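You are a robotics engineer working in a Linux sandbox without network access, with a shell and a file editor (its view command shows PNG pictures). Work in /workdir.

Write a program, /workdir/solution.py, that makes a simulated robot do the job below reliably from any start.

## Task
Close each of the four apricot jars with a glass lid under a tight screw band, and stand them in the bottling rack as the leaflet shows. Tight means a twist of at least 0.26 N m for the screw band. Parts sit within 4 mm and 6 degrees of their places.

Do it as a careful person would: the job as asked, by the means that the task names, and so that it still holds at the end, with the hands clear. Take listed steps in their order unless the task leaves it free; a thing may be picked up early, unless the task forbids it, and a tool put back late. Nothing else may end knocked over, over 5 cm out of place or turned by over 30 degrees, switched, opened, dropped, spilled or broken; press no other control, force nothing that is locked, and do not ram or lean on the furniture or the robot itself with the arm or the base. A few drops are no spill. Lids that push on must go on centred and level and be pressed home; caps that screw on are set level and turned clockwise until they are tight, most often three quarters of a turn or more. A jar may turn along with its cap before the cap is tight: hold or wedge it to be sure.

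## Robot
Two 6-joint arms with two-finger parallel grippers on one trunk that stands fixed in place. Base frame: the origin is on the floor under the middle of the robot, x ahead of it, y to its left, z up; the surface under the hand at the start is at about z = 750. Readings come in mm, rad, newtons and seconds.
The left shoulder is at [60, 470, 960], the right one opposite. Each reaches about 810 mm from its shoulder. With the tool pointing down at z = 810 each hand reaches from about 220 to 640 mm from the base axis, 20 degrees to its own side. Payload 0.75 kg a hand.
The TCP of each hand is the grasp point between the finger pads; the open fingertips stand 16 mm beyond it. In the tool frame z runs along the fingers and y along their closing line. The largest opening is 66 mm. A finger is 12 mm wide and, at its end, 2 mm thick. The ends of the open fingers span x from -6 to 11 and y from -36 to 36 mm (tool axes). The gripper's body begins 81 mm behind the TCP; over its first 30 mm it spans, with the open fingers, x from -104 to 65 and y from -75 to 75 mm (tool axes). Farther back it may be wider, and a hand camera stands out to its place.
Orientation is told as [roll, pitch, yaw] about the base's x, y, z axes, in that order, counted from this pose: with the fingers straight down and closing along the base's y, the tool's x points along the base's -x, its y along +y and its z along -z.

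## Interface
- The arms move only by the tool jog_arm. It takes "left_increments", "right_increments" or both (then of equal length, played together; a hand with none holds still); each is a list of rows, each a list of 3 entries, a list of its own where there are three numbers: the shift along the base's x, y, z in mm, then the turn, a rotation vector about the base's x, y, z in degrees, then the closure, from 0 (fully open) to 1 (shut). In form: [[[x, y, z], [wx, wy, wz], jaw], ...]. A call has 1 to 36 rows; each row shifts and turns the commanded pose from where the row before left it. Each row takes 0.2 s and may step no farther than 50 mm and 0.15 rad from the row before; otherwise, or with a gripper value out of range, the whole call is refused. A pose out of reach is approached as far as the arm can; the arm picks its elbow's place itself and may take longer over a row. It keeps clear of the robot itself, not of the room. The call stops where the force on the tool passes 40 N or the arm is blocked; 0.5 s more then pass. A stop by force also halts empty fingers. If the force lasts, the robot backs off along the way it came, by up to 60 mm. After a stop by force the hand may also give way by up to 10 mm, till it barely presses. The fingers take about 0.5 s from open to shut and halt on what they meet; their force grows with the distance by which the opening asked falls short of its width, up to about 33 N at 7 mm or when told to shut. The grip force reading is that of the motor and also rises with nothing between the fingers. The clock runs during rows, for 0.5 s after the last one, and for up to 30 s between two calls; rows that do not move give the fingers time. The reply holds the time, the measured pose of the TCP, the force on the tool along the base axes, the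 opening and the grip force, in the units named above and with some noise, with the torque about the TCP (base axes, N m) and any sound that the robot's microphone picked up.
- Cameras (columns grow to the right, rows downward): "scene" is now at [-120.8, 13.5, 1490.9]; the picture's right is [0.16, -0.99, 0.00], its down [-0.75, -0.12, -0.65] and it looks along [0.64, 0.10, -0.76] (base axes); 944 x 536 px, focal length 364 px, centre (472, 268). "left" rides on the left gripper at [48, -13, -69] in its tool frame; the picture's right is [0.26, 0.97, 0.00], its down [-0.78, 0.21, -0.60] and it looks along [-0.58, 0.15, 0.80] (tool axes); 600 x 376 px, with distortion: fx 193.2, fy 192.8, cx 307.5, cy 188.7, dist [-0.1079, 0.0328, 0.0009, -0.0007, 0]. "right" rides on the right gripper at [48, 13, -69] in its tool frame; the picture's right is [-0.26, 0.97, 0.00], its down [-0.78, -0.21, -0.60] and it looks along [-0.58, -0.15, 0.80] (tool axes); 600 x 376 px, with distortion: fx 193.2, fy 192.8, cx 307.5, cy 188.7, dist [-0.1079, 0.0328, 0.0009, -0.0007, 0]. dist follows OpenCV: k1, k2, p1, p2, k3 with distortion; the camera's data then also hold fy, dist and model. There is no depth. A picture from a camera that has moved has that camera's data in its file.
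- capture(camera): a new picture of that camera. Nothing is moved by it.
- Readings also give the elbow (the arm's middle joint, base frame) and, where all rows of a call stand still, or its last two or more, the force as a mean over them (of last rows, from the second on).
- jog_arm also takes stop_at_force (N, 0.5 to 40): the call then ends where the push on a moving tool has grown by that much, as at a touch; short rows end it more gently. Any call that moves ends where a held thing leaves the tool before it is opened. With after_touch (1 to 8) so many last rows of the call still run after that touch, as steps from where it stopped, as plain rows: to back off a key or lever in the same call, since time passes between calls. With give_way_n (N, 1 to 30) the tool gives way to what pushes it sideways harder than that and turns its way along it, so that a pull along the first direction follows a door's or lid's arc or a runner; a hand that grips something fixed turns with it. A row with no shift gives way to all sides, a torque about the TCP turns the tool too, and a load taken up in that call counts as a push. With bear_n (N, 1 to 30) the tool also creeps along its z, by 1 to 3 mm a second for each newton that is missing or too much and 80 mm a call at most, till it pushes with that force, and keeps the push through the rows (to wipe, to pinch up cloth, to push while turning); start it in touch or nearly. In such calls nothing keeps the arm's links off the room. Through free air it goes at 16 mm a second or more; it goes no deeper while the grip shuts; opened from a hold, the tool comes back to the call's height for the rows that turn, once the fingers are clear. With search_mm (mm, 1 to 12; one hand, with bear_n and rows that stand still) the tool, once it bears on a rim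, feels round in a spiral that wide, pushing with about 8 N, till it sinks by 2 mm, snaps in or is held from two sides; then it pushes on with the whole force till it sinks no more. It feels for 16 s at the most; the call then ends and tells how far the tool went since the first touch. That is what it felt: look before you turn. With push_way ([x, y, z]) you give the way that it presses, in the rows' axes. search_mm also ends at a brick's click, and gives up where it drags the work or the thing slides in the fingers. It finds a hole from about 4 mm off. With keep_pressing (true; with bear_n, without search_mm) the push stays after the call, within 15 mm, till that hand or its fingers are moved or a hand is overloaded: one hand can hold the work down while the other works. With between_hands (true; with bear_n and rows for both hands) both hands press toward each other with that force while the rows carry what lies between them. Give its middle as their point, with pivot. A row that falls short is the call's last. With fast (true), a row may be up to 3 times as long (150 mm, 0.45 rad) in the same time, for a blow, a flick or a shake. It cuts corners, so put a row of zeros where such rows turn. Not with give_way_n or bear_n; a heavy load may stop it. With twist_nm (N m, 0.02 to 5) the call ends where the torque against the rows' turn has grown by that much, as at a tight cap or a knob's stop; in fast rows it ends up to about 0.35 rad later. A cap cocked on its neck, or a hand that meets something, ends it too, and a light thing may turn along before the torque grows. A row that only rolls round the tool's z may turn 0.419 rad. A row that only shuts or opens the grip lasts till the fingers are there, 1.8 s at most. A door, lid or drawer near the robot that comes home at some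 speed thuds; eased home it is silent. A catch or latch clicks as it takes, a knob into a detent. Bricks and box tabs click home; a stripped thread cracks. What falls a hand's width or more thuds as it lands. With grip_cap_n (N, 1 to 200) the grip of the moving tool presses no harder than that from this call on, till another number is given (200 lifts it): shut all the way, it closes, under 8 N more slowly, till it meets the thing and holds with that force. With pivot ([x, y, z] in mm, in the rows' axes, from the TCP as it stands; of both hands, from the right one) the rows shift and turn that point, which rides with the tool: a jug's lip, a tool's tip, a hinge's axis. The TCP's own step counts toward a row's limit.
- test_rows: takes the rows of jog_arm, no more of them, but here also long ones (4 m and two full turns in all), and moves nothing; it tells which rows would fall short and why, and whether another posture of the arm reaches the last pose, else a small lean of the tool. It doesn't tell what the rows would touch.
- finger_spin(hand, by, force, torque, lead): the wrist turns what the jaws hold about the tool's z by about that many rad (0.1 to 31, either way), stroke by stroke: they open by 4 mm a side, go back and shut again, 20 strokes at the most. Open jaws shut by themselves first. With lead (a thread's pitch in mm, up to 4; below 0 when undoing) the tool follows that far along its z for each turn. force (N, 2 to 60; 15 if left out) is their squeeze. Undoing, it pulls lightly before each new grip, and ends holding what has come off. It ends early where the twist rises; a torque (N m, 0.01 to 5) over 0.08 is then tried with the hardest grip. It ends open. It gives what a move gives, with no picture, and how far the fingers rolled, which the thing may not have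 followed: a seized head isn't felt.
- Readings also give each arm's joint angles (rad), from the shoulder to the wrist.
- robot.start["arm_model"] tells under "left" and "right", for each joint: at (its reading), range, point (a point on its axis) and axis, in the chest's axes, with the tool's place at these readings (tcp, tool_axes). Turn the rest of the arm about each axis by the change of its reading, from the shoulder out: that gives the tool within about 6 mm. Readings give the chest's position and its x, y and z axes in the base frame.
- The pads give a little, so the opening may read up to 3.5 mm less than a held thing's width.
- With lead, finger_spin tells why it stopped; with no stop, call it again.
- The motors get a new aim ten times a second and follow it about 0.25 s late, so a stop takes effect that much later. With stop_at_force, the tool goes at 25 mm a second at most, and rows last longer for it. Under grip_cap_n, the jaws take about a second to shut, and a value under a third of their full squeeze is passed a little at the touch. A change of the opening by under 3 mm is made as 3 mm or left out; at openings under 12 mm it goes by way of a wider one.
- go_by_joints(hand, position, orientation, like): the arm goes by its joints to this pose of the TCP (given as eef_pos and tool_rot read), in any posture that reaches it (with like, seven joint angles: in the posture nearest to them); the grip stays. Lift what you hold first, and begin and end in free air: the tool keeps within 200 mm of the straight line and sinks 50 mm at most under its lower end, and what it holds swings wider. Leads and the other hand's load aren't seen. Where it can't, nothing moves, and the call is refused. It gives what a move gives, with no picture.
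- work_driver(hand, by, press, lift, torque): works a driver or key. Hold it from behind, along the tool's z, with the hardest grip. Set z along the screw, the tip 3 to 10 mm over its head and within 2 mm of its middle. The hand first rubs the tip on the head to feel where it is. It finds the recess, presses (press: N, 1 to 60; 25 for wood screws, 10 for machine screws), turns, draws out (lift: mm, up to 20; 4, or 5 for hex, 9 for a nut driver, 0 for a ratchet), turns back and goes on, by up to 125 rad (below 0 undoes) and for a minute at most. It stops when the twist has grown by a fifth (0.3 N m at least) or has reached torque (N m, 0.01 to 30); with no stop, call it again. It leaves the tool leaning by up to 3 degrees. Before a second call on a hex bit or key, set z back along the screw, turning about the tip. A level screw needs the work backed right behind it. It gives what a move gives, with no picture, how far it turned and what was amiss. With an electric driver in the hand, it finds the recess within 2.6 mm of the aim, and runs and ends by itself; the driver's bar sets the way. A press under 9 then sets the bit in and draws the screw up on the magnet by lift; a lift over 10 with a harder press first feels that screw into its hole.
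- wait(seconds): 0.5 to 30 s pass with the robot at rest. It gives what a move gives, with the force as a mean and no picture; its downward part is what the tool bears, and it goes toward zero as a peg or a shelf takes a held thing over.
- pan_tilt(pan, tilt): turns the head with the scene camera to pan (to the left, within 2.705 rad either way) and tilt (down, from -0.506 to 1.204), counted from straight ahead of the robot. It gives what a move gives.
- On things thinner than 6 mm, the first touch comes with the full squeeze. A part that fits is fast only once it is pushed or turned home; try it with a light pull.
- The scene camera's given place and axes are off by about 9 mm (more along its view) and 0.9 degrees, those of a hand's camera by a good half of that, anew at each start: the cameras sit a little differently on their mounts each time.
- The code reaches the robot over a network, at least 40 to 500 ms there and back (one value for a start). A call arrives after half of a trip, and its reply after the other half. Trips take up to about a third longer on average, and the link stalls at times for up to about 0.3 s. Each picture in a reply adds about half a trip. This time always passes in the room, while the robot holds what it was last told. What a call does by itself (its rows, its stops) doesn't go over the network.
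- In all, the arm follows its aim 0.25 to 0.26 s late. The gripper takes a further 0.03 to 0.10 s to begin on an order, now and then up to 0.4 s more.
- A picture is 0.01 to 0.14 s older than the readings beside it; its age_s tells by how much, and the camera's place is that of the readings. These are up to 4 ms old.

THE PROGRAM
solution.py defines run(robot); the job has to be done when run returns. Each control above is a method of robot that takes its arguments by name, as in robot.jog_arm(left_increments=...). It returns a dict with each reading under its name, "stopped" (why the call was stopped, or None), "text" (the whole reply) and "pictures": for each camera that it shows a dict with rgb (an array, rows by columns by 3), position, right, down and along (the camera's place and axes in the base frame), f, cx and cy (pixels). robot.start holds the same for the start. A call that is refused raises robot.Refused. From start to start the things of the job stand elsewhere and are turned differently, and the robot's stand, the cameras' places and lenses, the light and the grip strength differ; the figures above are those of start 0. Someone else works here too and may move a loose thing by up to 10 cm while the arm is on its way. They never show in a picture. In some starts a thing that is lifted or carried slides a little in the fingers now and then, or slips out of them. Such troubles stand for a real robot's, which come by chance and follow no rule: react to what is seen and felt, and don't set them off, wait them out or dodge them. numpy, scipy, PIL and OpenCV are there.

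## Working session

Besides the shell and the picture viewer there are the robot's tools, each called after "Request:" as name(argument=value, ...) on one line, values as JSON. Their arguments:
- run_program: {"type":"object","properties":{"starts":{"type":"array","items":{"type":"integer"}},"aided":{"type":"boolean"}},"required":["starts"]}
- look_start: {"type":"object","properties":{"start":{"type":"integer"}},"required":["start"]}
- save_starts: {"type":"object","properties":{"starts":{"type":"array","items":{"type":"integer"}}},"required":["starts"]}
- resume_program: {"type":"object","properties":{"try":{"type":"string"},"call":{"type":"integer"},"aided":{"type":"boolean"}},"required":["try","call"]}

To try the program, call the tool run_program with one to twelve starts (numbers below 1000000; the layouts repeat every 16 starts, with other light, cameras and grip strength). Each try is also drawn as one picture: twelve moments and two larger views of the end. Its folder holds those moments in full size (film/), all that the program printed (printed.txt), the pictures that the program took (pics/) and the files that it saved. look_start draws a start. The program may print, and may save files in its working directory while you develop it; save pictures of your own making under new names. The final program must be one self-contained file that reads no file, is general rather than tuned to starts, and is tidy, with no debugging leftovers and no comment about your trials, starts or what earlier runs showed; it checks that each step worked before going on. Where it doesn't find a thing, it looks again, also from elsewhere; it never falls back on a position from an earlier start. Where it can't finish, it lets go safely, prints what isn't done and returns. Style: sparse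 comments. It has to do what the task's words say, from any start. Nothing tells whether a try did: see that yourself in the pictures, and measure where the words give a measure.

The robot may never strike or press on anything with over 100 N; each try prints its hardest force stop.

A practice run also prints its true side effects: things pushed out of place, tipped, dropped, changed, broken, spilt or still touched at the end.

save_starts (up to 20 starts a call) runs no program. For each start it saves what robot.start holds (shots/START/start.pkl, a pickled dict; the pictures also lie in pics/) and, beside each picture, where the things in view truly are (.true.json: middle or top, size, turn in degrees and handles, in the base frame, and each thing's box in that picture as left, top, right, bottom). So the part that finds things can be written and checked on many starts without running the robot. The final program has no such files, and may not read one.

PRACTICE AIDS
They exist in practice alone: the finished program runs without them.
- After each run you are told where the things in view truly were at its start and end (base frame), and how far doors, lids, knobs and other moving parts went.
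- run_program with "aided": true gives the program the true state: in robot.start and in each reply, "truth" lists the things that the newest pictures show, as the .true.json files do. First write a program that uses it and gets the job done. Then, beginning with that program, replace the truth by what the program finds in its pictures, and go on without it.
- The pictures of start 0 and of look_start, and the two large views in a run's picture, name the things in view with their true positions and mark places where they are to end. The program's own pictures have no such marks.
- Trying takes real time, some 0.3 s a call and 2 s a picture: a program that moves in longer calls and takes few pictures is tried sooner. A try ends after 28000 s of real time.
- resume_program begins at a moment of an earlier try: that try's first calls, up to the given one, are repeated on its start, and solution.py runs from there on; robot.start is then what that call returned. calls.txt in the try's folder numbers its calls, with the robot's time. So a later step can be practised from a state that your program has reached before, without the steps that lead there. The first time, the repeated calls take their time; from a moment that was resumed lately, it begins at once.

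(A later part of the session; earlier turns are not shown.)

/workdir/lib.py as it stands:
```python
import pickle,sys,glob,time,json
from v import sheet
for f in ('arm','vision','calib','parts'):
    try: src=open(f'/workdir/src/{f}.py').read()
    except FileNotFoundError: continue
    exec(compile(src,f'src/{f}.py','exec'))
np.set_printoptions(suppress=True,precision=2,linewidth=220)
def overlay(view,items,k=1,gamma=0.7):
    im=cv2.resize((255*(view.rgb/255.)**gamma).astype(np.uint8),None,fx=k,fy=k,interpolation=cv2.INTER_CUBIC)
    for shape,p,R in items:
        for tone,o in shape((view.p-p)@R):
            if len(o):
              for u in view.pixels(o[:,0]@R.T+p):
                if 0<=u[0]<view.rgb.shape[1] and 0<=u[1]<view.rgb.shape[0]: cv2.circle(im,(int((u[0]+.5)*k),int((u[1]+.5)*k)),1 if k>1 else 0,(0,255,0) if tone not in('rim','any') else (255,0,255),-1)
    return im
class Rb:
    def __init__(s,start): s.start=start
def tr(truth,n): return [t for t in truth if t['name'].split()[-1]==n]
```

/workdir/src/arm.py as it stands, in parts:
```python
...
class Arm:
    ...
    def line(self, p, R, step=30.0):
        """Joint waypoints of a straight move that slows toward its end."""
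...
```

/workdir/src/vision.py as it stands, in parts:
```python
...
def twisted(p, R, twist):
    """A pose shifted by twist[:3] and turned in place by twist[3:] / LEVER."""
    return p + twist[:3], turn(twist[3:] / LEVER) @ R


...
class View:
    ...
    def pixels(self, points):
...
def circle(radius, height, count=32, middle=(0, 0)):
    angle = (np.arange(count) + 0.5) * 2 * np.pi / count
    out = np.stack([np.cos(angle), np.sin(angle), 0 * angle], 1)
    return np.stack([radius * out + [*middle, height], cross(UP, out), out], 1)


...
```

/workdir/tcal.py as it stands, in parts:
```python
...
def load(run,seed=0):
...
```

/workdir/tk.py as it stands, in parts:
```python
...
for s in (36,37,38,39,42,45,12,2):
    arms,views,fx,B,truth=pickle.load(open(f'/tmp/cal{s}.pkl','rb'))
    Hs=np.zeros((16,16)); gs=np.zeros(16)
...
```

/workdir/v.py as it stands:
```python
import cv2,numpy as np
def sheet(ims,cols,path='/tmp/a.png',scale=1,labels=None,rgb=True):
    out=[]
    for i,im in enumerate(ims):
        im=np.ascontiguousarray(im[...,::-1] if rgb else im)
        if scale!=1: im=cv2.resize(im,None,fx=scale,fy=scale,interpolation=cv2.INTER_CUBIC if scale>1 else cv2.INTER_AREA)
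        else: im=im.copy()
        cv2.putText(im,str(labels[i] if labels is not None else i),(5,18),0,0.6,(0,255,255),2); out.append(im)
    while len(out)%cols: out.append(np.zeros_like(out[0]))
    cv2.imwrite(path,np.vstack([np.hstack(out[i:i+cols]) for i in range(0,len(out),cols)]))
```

```bash
cd /workdir; sed -i 's/^K = .*/K = [87.8, 3.5, 33.4, 33.0, 2.5]/' src/vision.py; (python3 tcal.py 36 37 38 39 | grep -v '^   \[' &  python3 tcal.py 42 45 12 2 | grep -v '^   \['; wait); python3 tk.py | tail -3
```

```text
36 t11.5 board err [ 0.85 -6.09  0.  ] -0.52 rack [-15.04  -0.54   0.  ] -0.12
     miss [0.9 1.  1.2 0.7 1.2 1.1 0.8 0.7 0.6 0.9 0.7 0.5 0.4 0.9 0.7] share [0.7 0.8 0.6 0.7 0.6 0.5 0.6 0.8 0.8 0.6 0.5 0.4 0.5 0.4 0.6]
     miss [0.4 0.7 1.5 0.3 0.4 0.5 0.3 0.7 0.7 0.6 0.7 0.5 0.5 0.4 0.6] share [0.7 0.7 0.7 0.7 0.7 0.7 0.8 0.7 0.7 0.6 0.5 0.4 0.5 0.6 0.6]
37 t11.2 board err [2.43 2.31 0.  ] 0.25 rack [-14.75  -0.66   0.  ] 0.0
     miss [0.5 0.7 1.4 0.3 0.8 0.8 0.3 0.7 0.9 0.6 0.5 0.6 1.  0.5 0.6] share [0.7 0.6 0.5 0.7 0.5 0.4 0.6 0.7 0.7 0.5 0.4 0.3 0.5 0.5 0.5]
     miss [0.6 0.6 0.8 0.4 0.6 0.8 0.5 0.8 0.7 0.6 0.5 0.9 0.3 1.  0.4] share [0.8 0.7 0.6 0.8 0.7 0.7 0.7 0.6 0.6 0.6 0.5 0.4 0.5 0.3 0.7]
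38 t11.2 board err [-0.41 -0.66  0.  ] -0.17 rack [-14.56  -0.1    0.  ] -0.06
     miss [0.6 0.7 0.9 0.5 0.5 0.7 0.7 0.5 0.8 0.6 0.7 1.3 0.3 1.  0.7] share [0.6 0.7 0.6 0.6 0.5 0.6 0.6 0.7 0.7 0.6 0.5 0.4 0.5 0.5 0.7]
     miss [0.6 0.5 0.9 0.6 1.  0.7 0.9 0.6 0.5 0.7 0.9 0.9 0.5 0.8 0.5] share [0.7 0.5 0.6 0.7 0.6 0.7 0.7 0.5 0.6 0.6 0.6 0.3 0.6 0.5 0.7]
39 t10.8 board err [-3.73 -4.54  0.  ] -0.42 rack [-14.97  -0.13   0.  ] 0.02
     miss [0.8 0.9 1.5 0.8 0.9 0.8 0.9 0.6 1.  0.8 0.5 0.6 0.9 0.6 0.5] share [0.9 0.5 0.6 0.7 0.6 0.5 0.7 0.8 0.8 0.6 0.5 0.4 0.6 0.8 0.7]
     miss [1.1 0.3 0.6 0.9 0.9 0.5 0.8 0.7 0.6 0.4 1.3 0.5 0.7 0.8 0.8] share [0.7 0.7 0.6 0.8 0.7 0.7 0.8 0.6 0.6 0.6 0.5 0.4 0.5 0.5 0.6]
42 t11.4 board err [4.14 1.98 0.  ] 0.39 rack [-15.37  -0.14   0.  ] -0.08
     miss [1.3 1.5 0.9 0.7 1.3 0.7 0.8 0.6 1.  0.8 0.8 1.  1.7 1.  0.9] share [0.7 0.5 0.5 0.7 0.5 0.4 0.5 0.7 0.7 0.5 0.5 0.4 0.5 0.5 0.6]
     miss [0.5 0.5 1.2 0.4 0.6 0.6 0.6 0.5 0.5 0.6 0.8 1.6 0.6 0.2 0.5] share [0.6 0.6 0.5 0.7 0.7 0.7 0.6 0.6 0.6 0.5 0.4 0.3 0.4 0.6 0.5]
45 t11.2 board err [3.15 2.05 0.  ] 0.76 rack [-15.01  -0.06   0.  ] -0.07
     miss [1.3 1.7 1.9 1.3 1.3 1.  1.1 0.6 1.1 0.7 0.5 0.4 0.8 0.6 0.6] share [0.9 0.7 0.6 0.8 0.7 0.5 0.6 0.8 0.8 0.6 0.5 0.4 0.5 0.3 0.7]
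     miss [0.6 1.  0.3 0.9 0.6 0.9 1.1 1.1 0.6 0.4 0.6 1.3 0.5 0.5 0.9] share [0.7 0.7 0.6 0.8 0.7 0.7 0.7 0.6 0.7 0.5 0.4 0.3 0.4 0.3 0.5]
12 t11.7 board err [1.92 3.83 0.  ] 0.38 rack [-14.84   0.13   0.  ] 0.03
     miss [0.7 1.  0.9 0.5 0.7 0.9 0.5 0.8 1.2 0.8 1.  0.9 1.  0.9 0.3] share [0.6 0.4 0.5 0.6 0.5 0.4 0.6 0.7 0.7 0.5 0.4 0.3 0.4 0.6 0.5]
     miss [0.6 0.8 1.7 0.7 1.  0.8 0.7 0.8 0.8 0.8 1.2 1.1 0.7 1.1 0.7] share [0.8 0.5 0.7 0.7 0.6 0.7 0.8 0.5 0.6 0.5 0.5 0.4 0.4 0.5 0.7]
2 t11.4 board err [-3.14  2.58  0.  ] 0.12 rack [-15.19  -0.26   0.  ] -0.08
     miss [0.8 1.  0.9 0.9 0.5 0.8 0.9 0.7 0.9 1.  1.3 0.6 0.7 0.8 0.5] share [0.6 0.7 0.5 0.8 0.6 0.4 0.5 0.7 0.7 0.5 0.6 0.4 0.5 0.4 0.6]
     miss [0.6 0.9 1.2 1.  1.4 0.6 0.6 0.9 0.7 0.7 0.3 0.9 0.5 1.3 0.9] share [0.6 0.7 0.7 0.7 0.7 0.7 0.7 0.7 0.7 0.5 0.5 0.4 0.5 0.6 0.6]
['plate_h', 'far_z', 'rim_r', 'rim_z', 'near_z', 'cup_dx', 'cup_dy', 'cup_sx', 'cup_sy', 'plate_dx', 'plate_dy', 'board_hx', 'board_hy', 'du', 'dv', 'f']
[ 0.16 -0.17  0.21 -0.91  1.01  0.33  0.06  0.19  0.19  0.37  0.21  0.01  0.03 -0.17 -0.12  0.17]
[ 0.17 -0.21  0.21 -0.92  0.98  0.34  0.01  0.19  0.19  0.4   0.16  0.    0.   -0.   -0.    0.  ]
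```

```bash
cd /workdir; sed -i 's/^K = .*/K = [88, 3.8, 33.7, 31.6, 3.8]/' src/vision.py; (python3 tcal.py 36 37 38 39 | grep -v 'miss' &  python3 tcal.py 42 45 12 2 | grep -v 'miss'; wait); python3 tk.py | tail -3
```

```text
36 t10.7 board err [ 0.43 -5.85  0.  ] -0.46 rack [-14.63  -0.18   0.  ] -0.13
   [-1.5 -0.8 -2.3 11.4 -3.   0.   0.  -0.   0.5  0.6  0.3  0.   0.3  8.2 -4.5  0.9 -0.2 -0.2]
   [-4.1 -1.3  1.   5.1  3.9 -0.1  0.  -0.   0.1  1.5 -0.6  0.  -2.2  2.  -2.4 -0.9  0.1 -0.1]
37 t11.2 board err [1.83 2.   0.  ] 0.26 rack [-14.2   -0.15   0.  ] 0.02
   [ -2.9  -1.    0.5   7.2  -0.7  -4.9   0.    0.    0.1  -0.5  -0.4   0.    9.8   4.2 -11.9  -1.2   1.7   0.2]
   [ 2.3 -0.5 -0.8 -4.  -7.  -8.6  0.  -0.   0.4  1.9 -1.7  0.   2.4  5.3 -8.7  0.4  0.3 -0.8]
38 t10.6 board err [-0.82 -1.29  0.  ] -0.21 rack [-14.07   0.24   0.  ] -0.09
   [  2.5   0.6  -1.8  -4.5  -2.3  13.2   0.    0.    0.3  -1.    0.1   0.  -10.3   3.9   7.7  -1.1  -0.2  -1.1]
   [-0.2  0.9 -0.8 -2.9  3.3 -1.3  0.  -0.   0.  -0.2 -1.7  0.   7.2 -0.6 -1.3  2.2  1.  -0. ]
39 t11.1 board err [-4.26 -5.04  0.  ] -0.49 rack [-14.58   0.05   0.  ] 0.02
   [ 3.8 -1.3 -0.2 -3.  -2.3 -2.4  0.   0.   0.1  0.   0.9  0.   7.1 -7.1 -6.6  0.5 -0.9  0.3]
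   [-0.3 -0.4  1.1 -3.6  6.4 -3.5  0.   0.1 -0.2 -0.3 -1.5  0.   2.8  6.  -3.3  1.   0.5 -0.4]
42 t10.8 board err [3.42 2.01 0.  ] 0.4 rack [-14.75   0.26   0.  ] -0.06
   [ -0.7   0.6  -4.1   0.7   2.3 -13.9   0.   -0.1   0.4   2.1   1.1   0.    3.7   0.8  -5.5   0.3   1.    1.1]
   [ 0.9 -0.6  0.5  0.1 -6.5 -2.3  0.   0.1 -0.1  0.1 -1.   0.   7.1 -2.2 -7.3  0.4 -0.4 -0.1]
45 t11.4 board err [2.05 2.06 0.  ] 0.76 rack [-14.33   0.28   0.  ] -0.01
   [-2.7 -1.7 -0.6  4.9  1.  -6.7  0.  -0.   0.3 -0.1  0.9  0.  -6.9  3.3  6.5 -1.2 -0.2  0.5]
   [  9.1   0.7  -2.3 -18.7  -6.6   4.8   0.    0.1  -0.1   2.1  -0.3   0.    9.    3.2  -4.5   2.2   1.2   0.4]
12 t11.6 board err [1.44 3.73 0.  ] 0.36 rack [-14.41   0.29   0.  ] 0.01
   [ 1.5 -1.3 -0.2 -5.8  1.1  2.2  0.   0.   0.1  0.7  0.9  0.   1.1 -1.9 -3.2  2.5 -0.1 -0.1]
   [-2.5 -1.   0.9 10.8 -6.4  3.7  0.   0.   0.1 -0.2 -1.9  0.  -2.4  3.9 -0.8 -1.1  0.5  0.2]
2 t11.4 board err [-3.75  2.73  0.  ] 0.18 rack [-14.71   0.22   0.  ] -0.08
   [  3.5  -0.9   2.3 -10.7   2.9   7.9   0.    0.1  -0.4  -0.5   0.3   0.   -2.9  -1.2   6.8  -0.8   0.3  -0.6]
   [  2.9  -1.2  -0.5  -2.2  -1.6 -12.1   0.    0.    0.2  -0.1  -0.4   0.   -0.7  -1.3   2.5  -2.   -0.4  -1. ]
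['plate_h', 'far_z', 'rim_r', 'rim_z', 'near_z', 'cup_dx', 'cup_dy', 'cup_sx', 'cup_sy', 'plate_dx', 'plate_dy', 'board_hx', 'board_hy', 'du', 'dv', 'f']
[ 0.05 -0.11 -0.01 -0.19  0.2   0.49  0.26  0.21  0.19  0.42  0.3  -0.01 -0.08 -0.19 -0.16  0.15]
[ 0.07 -0.15 -0.01 -0.21  0.18  0.5   0.2   0.22  0.2   0.44  0.25  0.    0.   -0.   -0.    0.  ]
```

```bash
cd /workdir; cat > tf.py <<'E'
from lib import *
ims=[]
FING=np.array([(6,0,16),(6,2,16),(-6,0,16),(-6,2,16),(14,0,-40),(14,18,-25),(16,34,-45),(16,40,-70),(-16,0,-70),(16,0,-70)],float)
for s in (37,38,39):
    arms,views,fx,B,truth=pickle.load(open(f'/tmp/cal{s}.pkl','rb'))
    for a in arms:
        v=[v for v in views if v.arm is a][0]
        im=cv2.cvtColor((np.clip((a.plain+2.6)/3,0,1)*255).astype(np.uint8),cv2.COLOR_GRAY2RGB); im=cv2.resize(im,None,fx=1.5,fy=1.5)
        v.p,v.R=twisted(*a.mount,a.trim[12:])
        for sg in (-1,1):
            P=(FING+[0,33,0])*[1,sg,1]
            for i,u in enumerate(v.pixels(P)):
                c=tuple(int(x) for x in (u+.5)*1.5); cv2.circle(im,c,2,(255,0,0),-1)
                if i>3: cv2.putText(im,str(i),c,0,0.5,(255,255,0),1)
        ims.append(im)
sheet(ims,2)
E
python3 tf.py
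```

```text
(no output)
```

View /tmp/a.png

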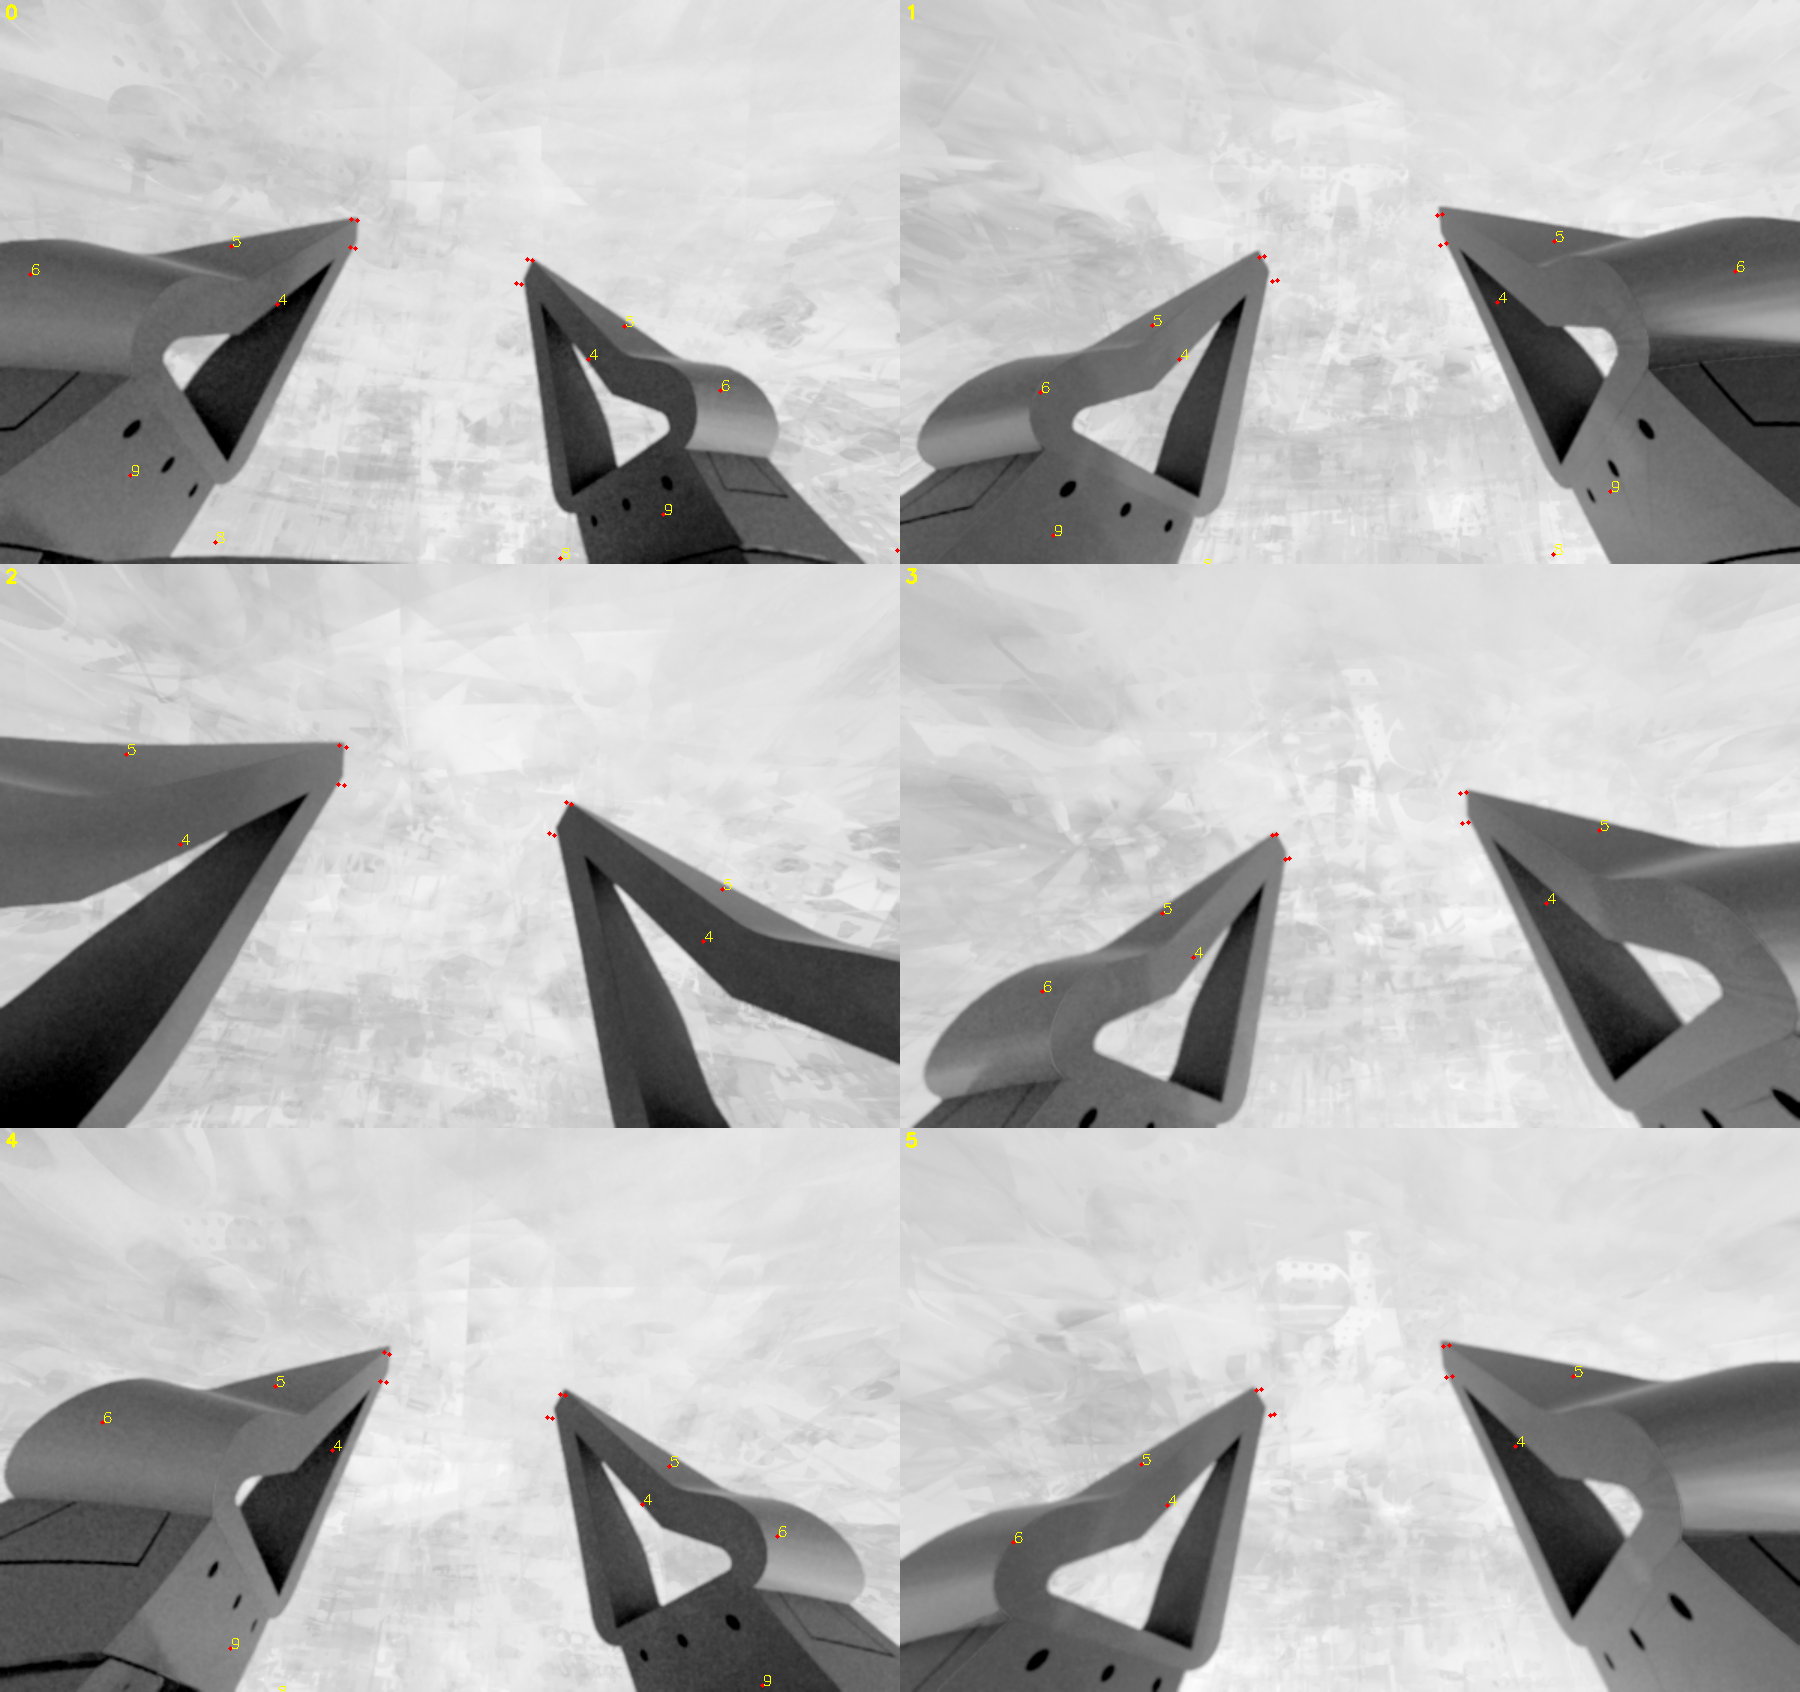

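```bash
cd /workdir; cat > tp.py <<'E'
from lib import *
def cases(kind,starts=(36,37,38,39,42,45,12,2),maxd=230):
    for s in starts:
        arms,views,fx,B,truth=pickle.load(open(f'/tmp/cal{s}.pkl','rb'))
        for t in tr(truth,kind):
            c=fx[0].p+fx[0].R@(np.array(t['centre'])-B)
            for v in views:
                u=v.pixels(c); d=np.linalg.norm(c-v.p)
                if d<maxd and (c-v.p)@v.R[:,2]>30 and 50<u[0]<550 and 40<u[1]<330 and v.clear[int(u[1])-25:int(u[1])+25,int(u[0])-25:int(u[0])+25].mean()>0.9: yield s,v,c,t,d
def crop(v,c,items=(),half=48,out=300):
    u=v.pixels(c); h=half*v.focal[0]/((c-v.p)@v.R[:,2]); k=out/(2*h)
    M=np.array([[k,0,out/2-k*u[0]],[0,k,out/2-k*u[1]]]); im=cv2.warpAffine((255*(v.rgb/255.)**0.7).astype(np.uint8),M,(out,out),flags=cv2.INTER_CUBIC)
    for shape,p,R in items:
        for tone,o in shape((v.p-p)@R):
            if len(o):
                for w in v.pixels(o[:,0]@R.T+p): cv2.circle(im,(int(round(k*w[0]+M[0,2])),int(round(k*w[1]+M[1,2]))),1,(0,255,0) if tone not in('rim','any') else (255,0,255),-1)
    return im
if __name__=='__main__':
    ims=[];lab=[]
    for kind in ('jar','lid','band'):
        L=sorted(cases(kind),key=lambda x:x[-1])[:24:2]
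        for s,v,c,t,d in L: ims.append(crop(v,c,half=60 if kind=='jar' else 40)); lab.append('%d d%d t%d'%(s,d,t['tilt']))
    sheet(ims,6,labels=lab)
E
python3 tp.py
```

```text
(no output)
```

View /tmp/a.png

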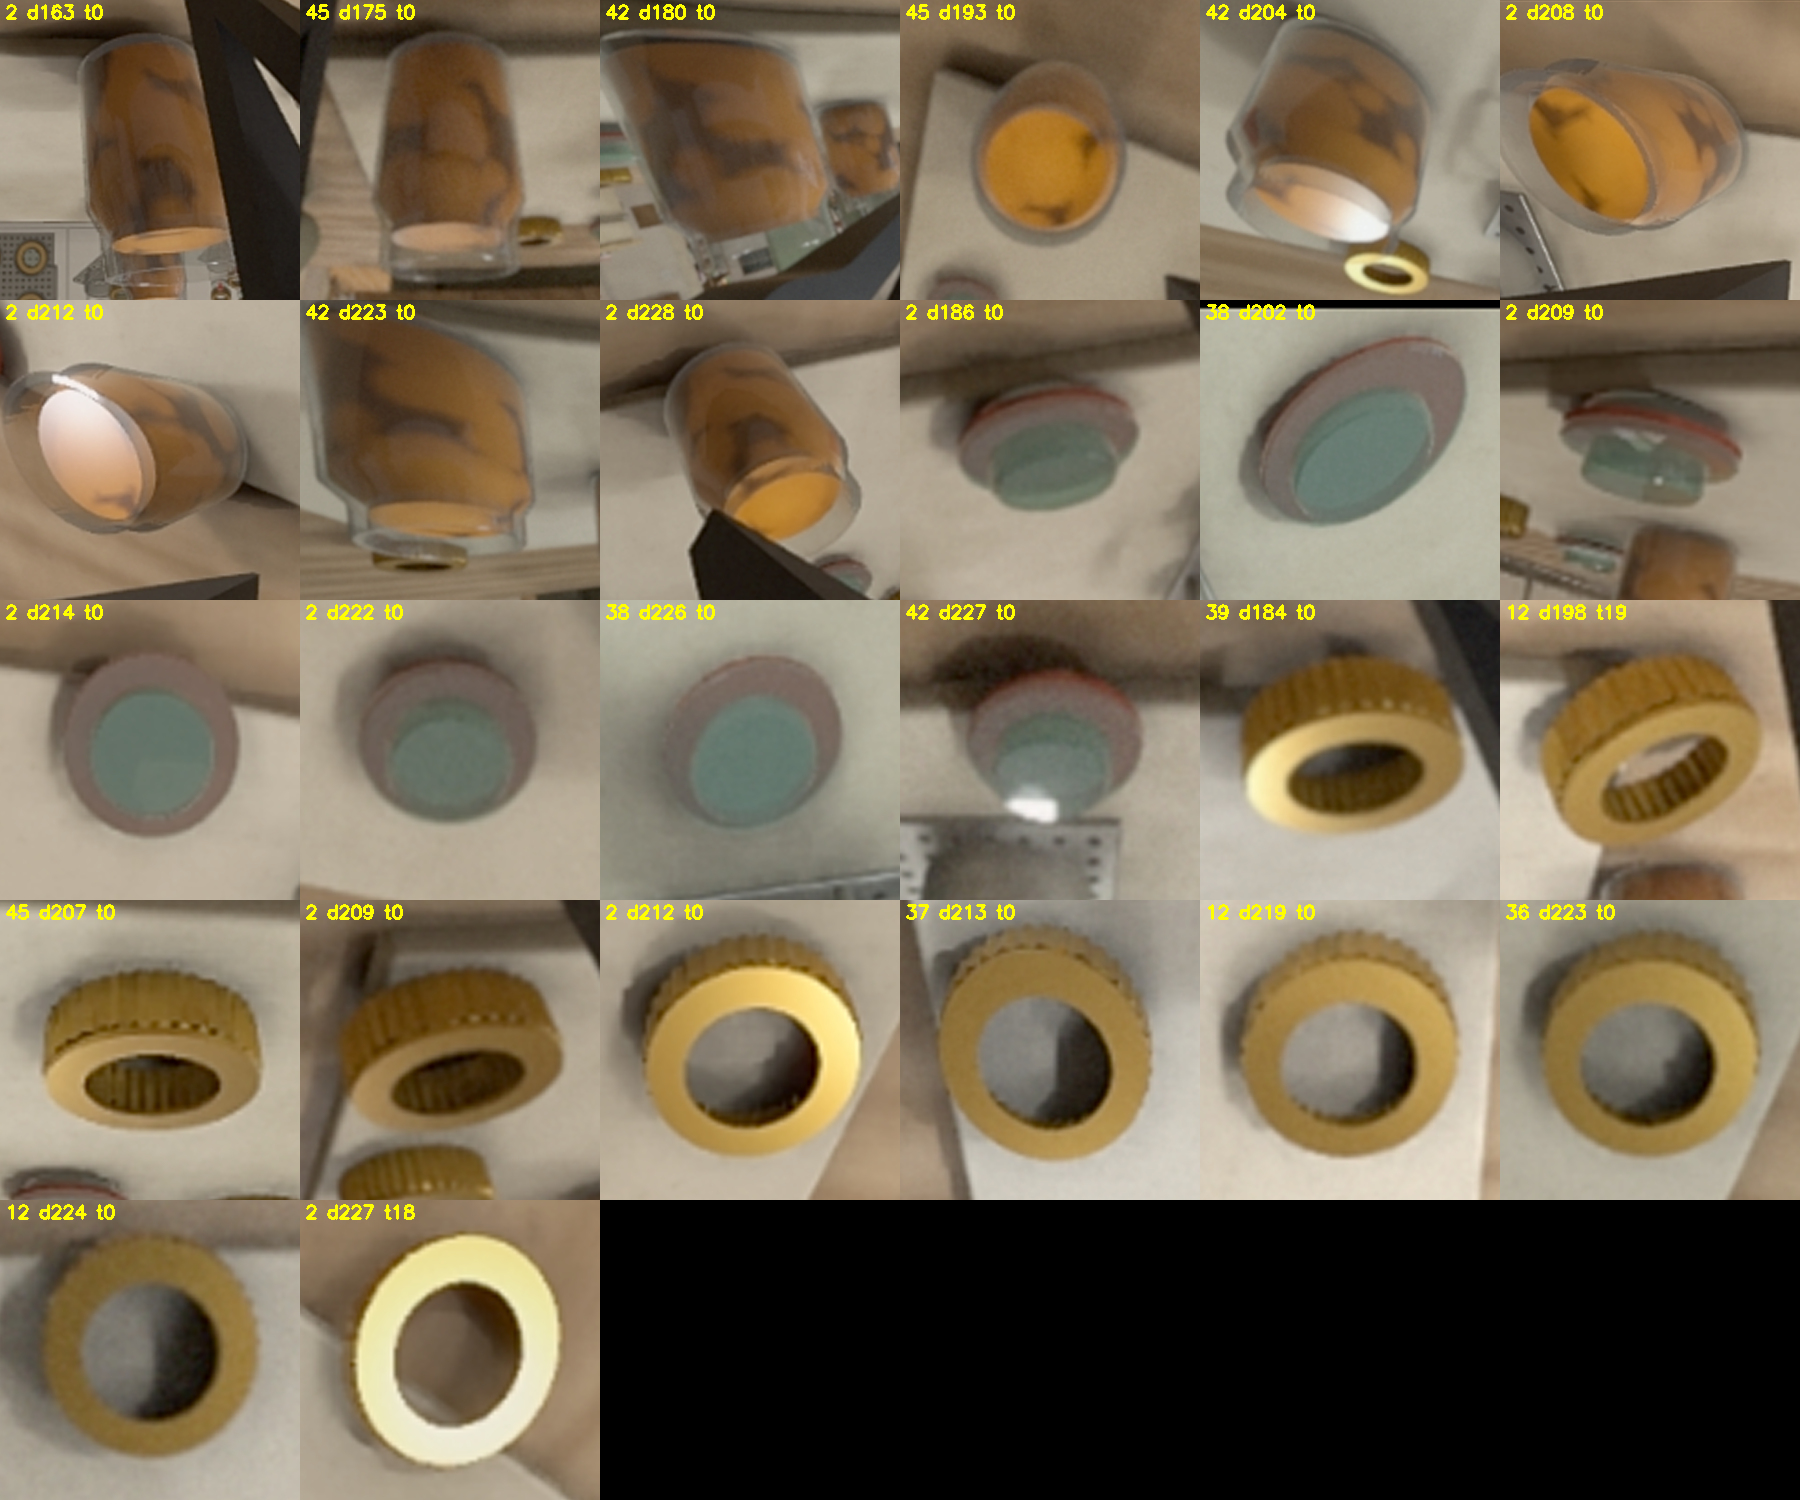

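```bash
cd /workdir; cat > tq.py <<'E'
from tp import *
ims=[];lab=[]
for kind,rs,hs in (('jar',np.arange(12,36,.25),np.arange(-50,50,.5)),('lid',np.arange(10,34,.25),np.arange(-25,25,.25)),('band',np.arange(10,34,.25),np.arange(-25,25,.25))):
    L=[x for x in cases(kind,maxd=260) if x[3]['tilt']==0]; print(kind,len(L))
    side=np.zeros((len(hs),len(rs),3)); n=0; ring=np.zeros((len(hs),len(rs)))
    for s,v,c,t,d in L:
        e=v.p-c; an=np.arctan2(e[1],e[0]); rr,hh=np.meshgrid(rs,hs); el=np.degrees(np.arctan2(e[2],np.hypot(*e[:2])))
        def samp(a,img): return v.at(img,v.pixels(c+np.stack([rr*np.cos(a),rr*np.sin(a),hh],-1)))
        A=v.tone('any')
        if el<40:
            for sg in(-1,1): side+=samp(an+sg*np.arccos(26/np.hypot(*e[:2])),A); n+=1
        G=np.sqrt(sum((cv2.Sobel(A,-1,*k)**2).sum(-1) for k in((1,0),(0,1))))
        ring+=np.mean([np.minimum(samp(a,G),3) for a in np.arange(24)*np.pi/12],0)
    side/=n; ring/=len(L)
    for k in np.argsort(-(ring*(ring==cv2.dilate(ring,np.ones((9,9))))).ravel())[:5]: print('   peak r',rs[k%len(rs)],'h',hs[k//len(rs)],ring.ravel()[k].round(2))
    for im in (side[...,0],side[...,1],side[...,2],ring):
        im=((im-im.min())/np.ptp(im)*255).astype(np.uint8)[::-1]; im=cv2.applyColorMap(cv2.resize(im,(288,600)),cv2.COLORMAP_TURBO)[...,::-1].copy()
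        for r in range(15,36,5): cv2.line(im,(int((r-rs[0])*12),0),(int((r-rs[0])*12),600),(255,255,255),1); cv2.putText(im,str(r),(int((r-rs[0])*12),590),0,.5,(255,255,255),1)
        for h in range(-40,50,10): y=int(300-h*300/-hs[0]); cv2.line(im,(0,y),(288,y),(255,255,255),1); cv2.putText(im,str(h),(0,y),0,.5,(255,255,255),1)
        ims.append(im); lab.append(kind)
sheet(ims,6,labels=lab)
E
python3 tq.py
```

```text
jar 42
   peak r 21.0 h 33.5 2.22
   peak r 28.25 h 24.0 1.56
   peak r 29.0 h 19.0 1.55
   peak r 28.0 h 8.5 1.53
   peak r 28.0 h 13.0 1.53
lid 33
   peak r 16.5 h 3.25 1.91
   peak r 24.25 h -0.25 1.9
   peak r 16.75 h 9.25 1.9
   peak r 22.75 h -7.25 1.61
   peak r 13.25 h -23.5 1.37
band 39
   peak r 17.75 h 9.5 2.96
   peak r 28.75 h 7.5 2.71
   peak r 27.5 h -9.0 2.41
   peak r 21.0 h 19.5 1.91
   peak r 15.75 h -22.0 1.72
```

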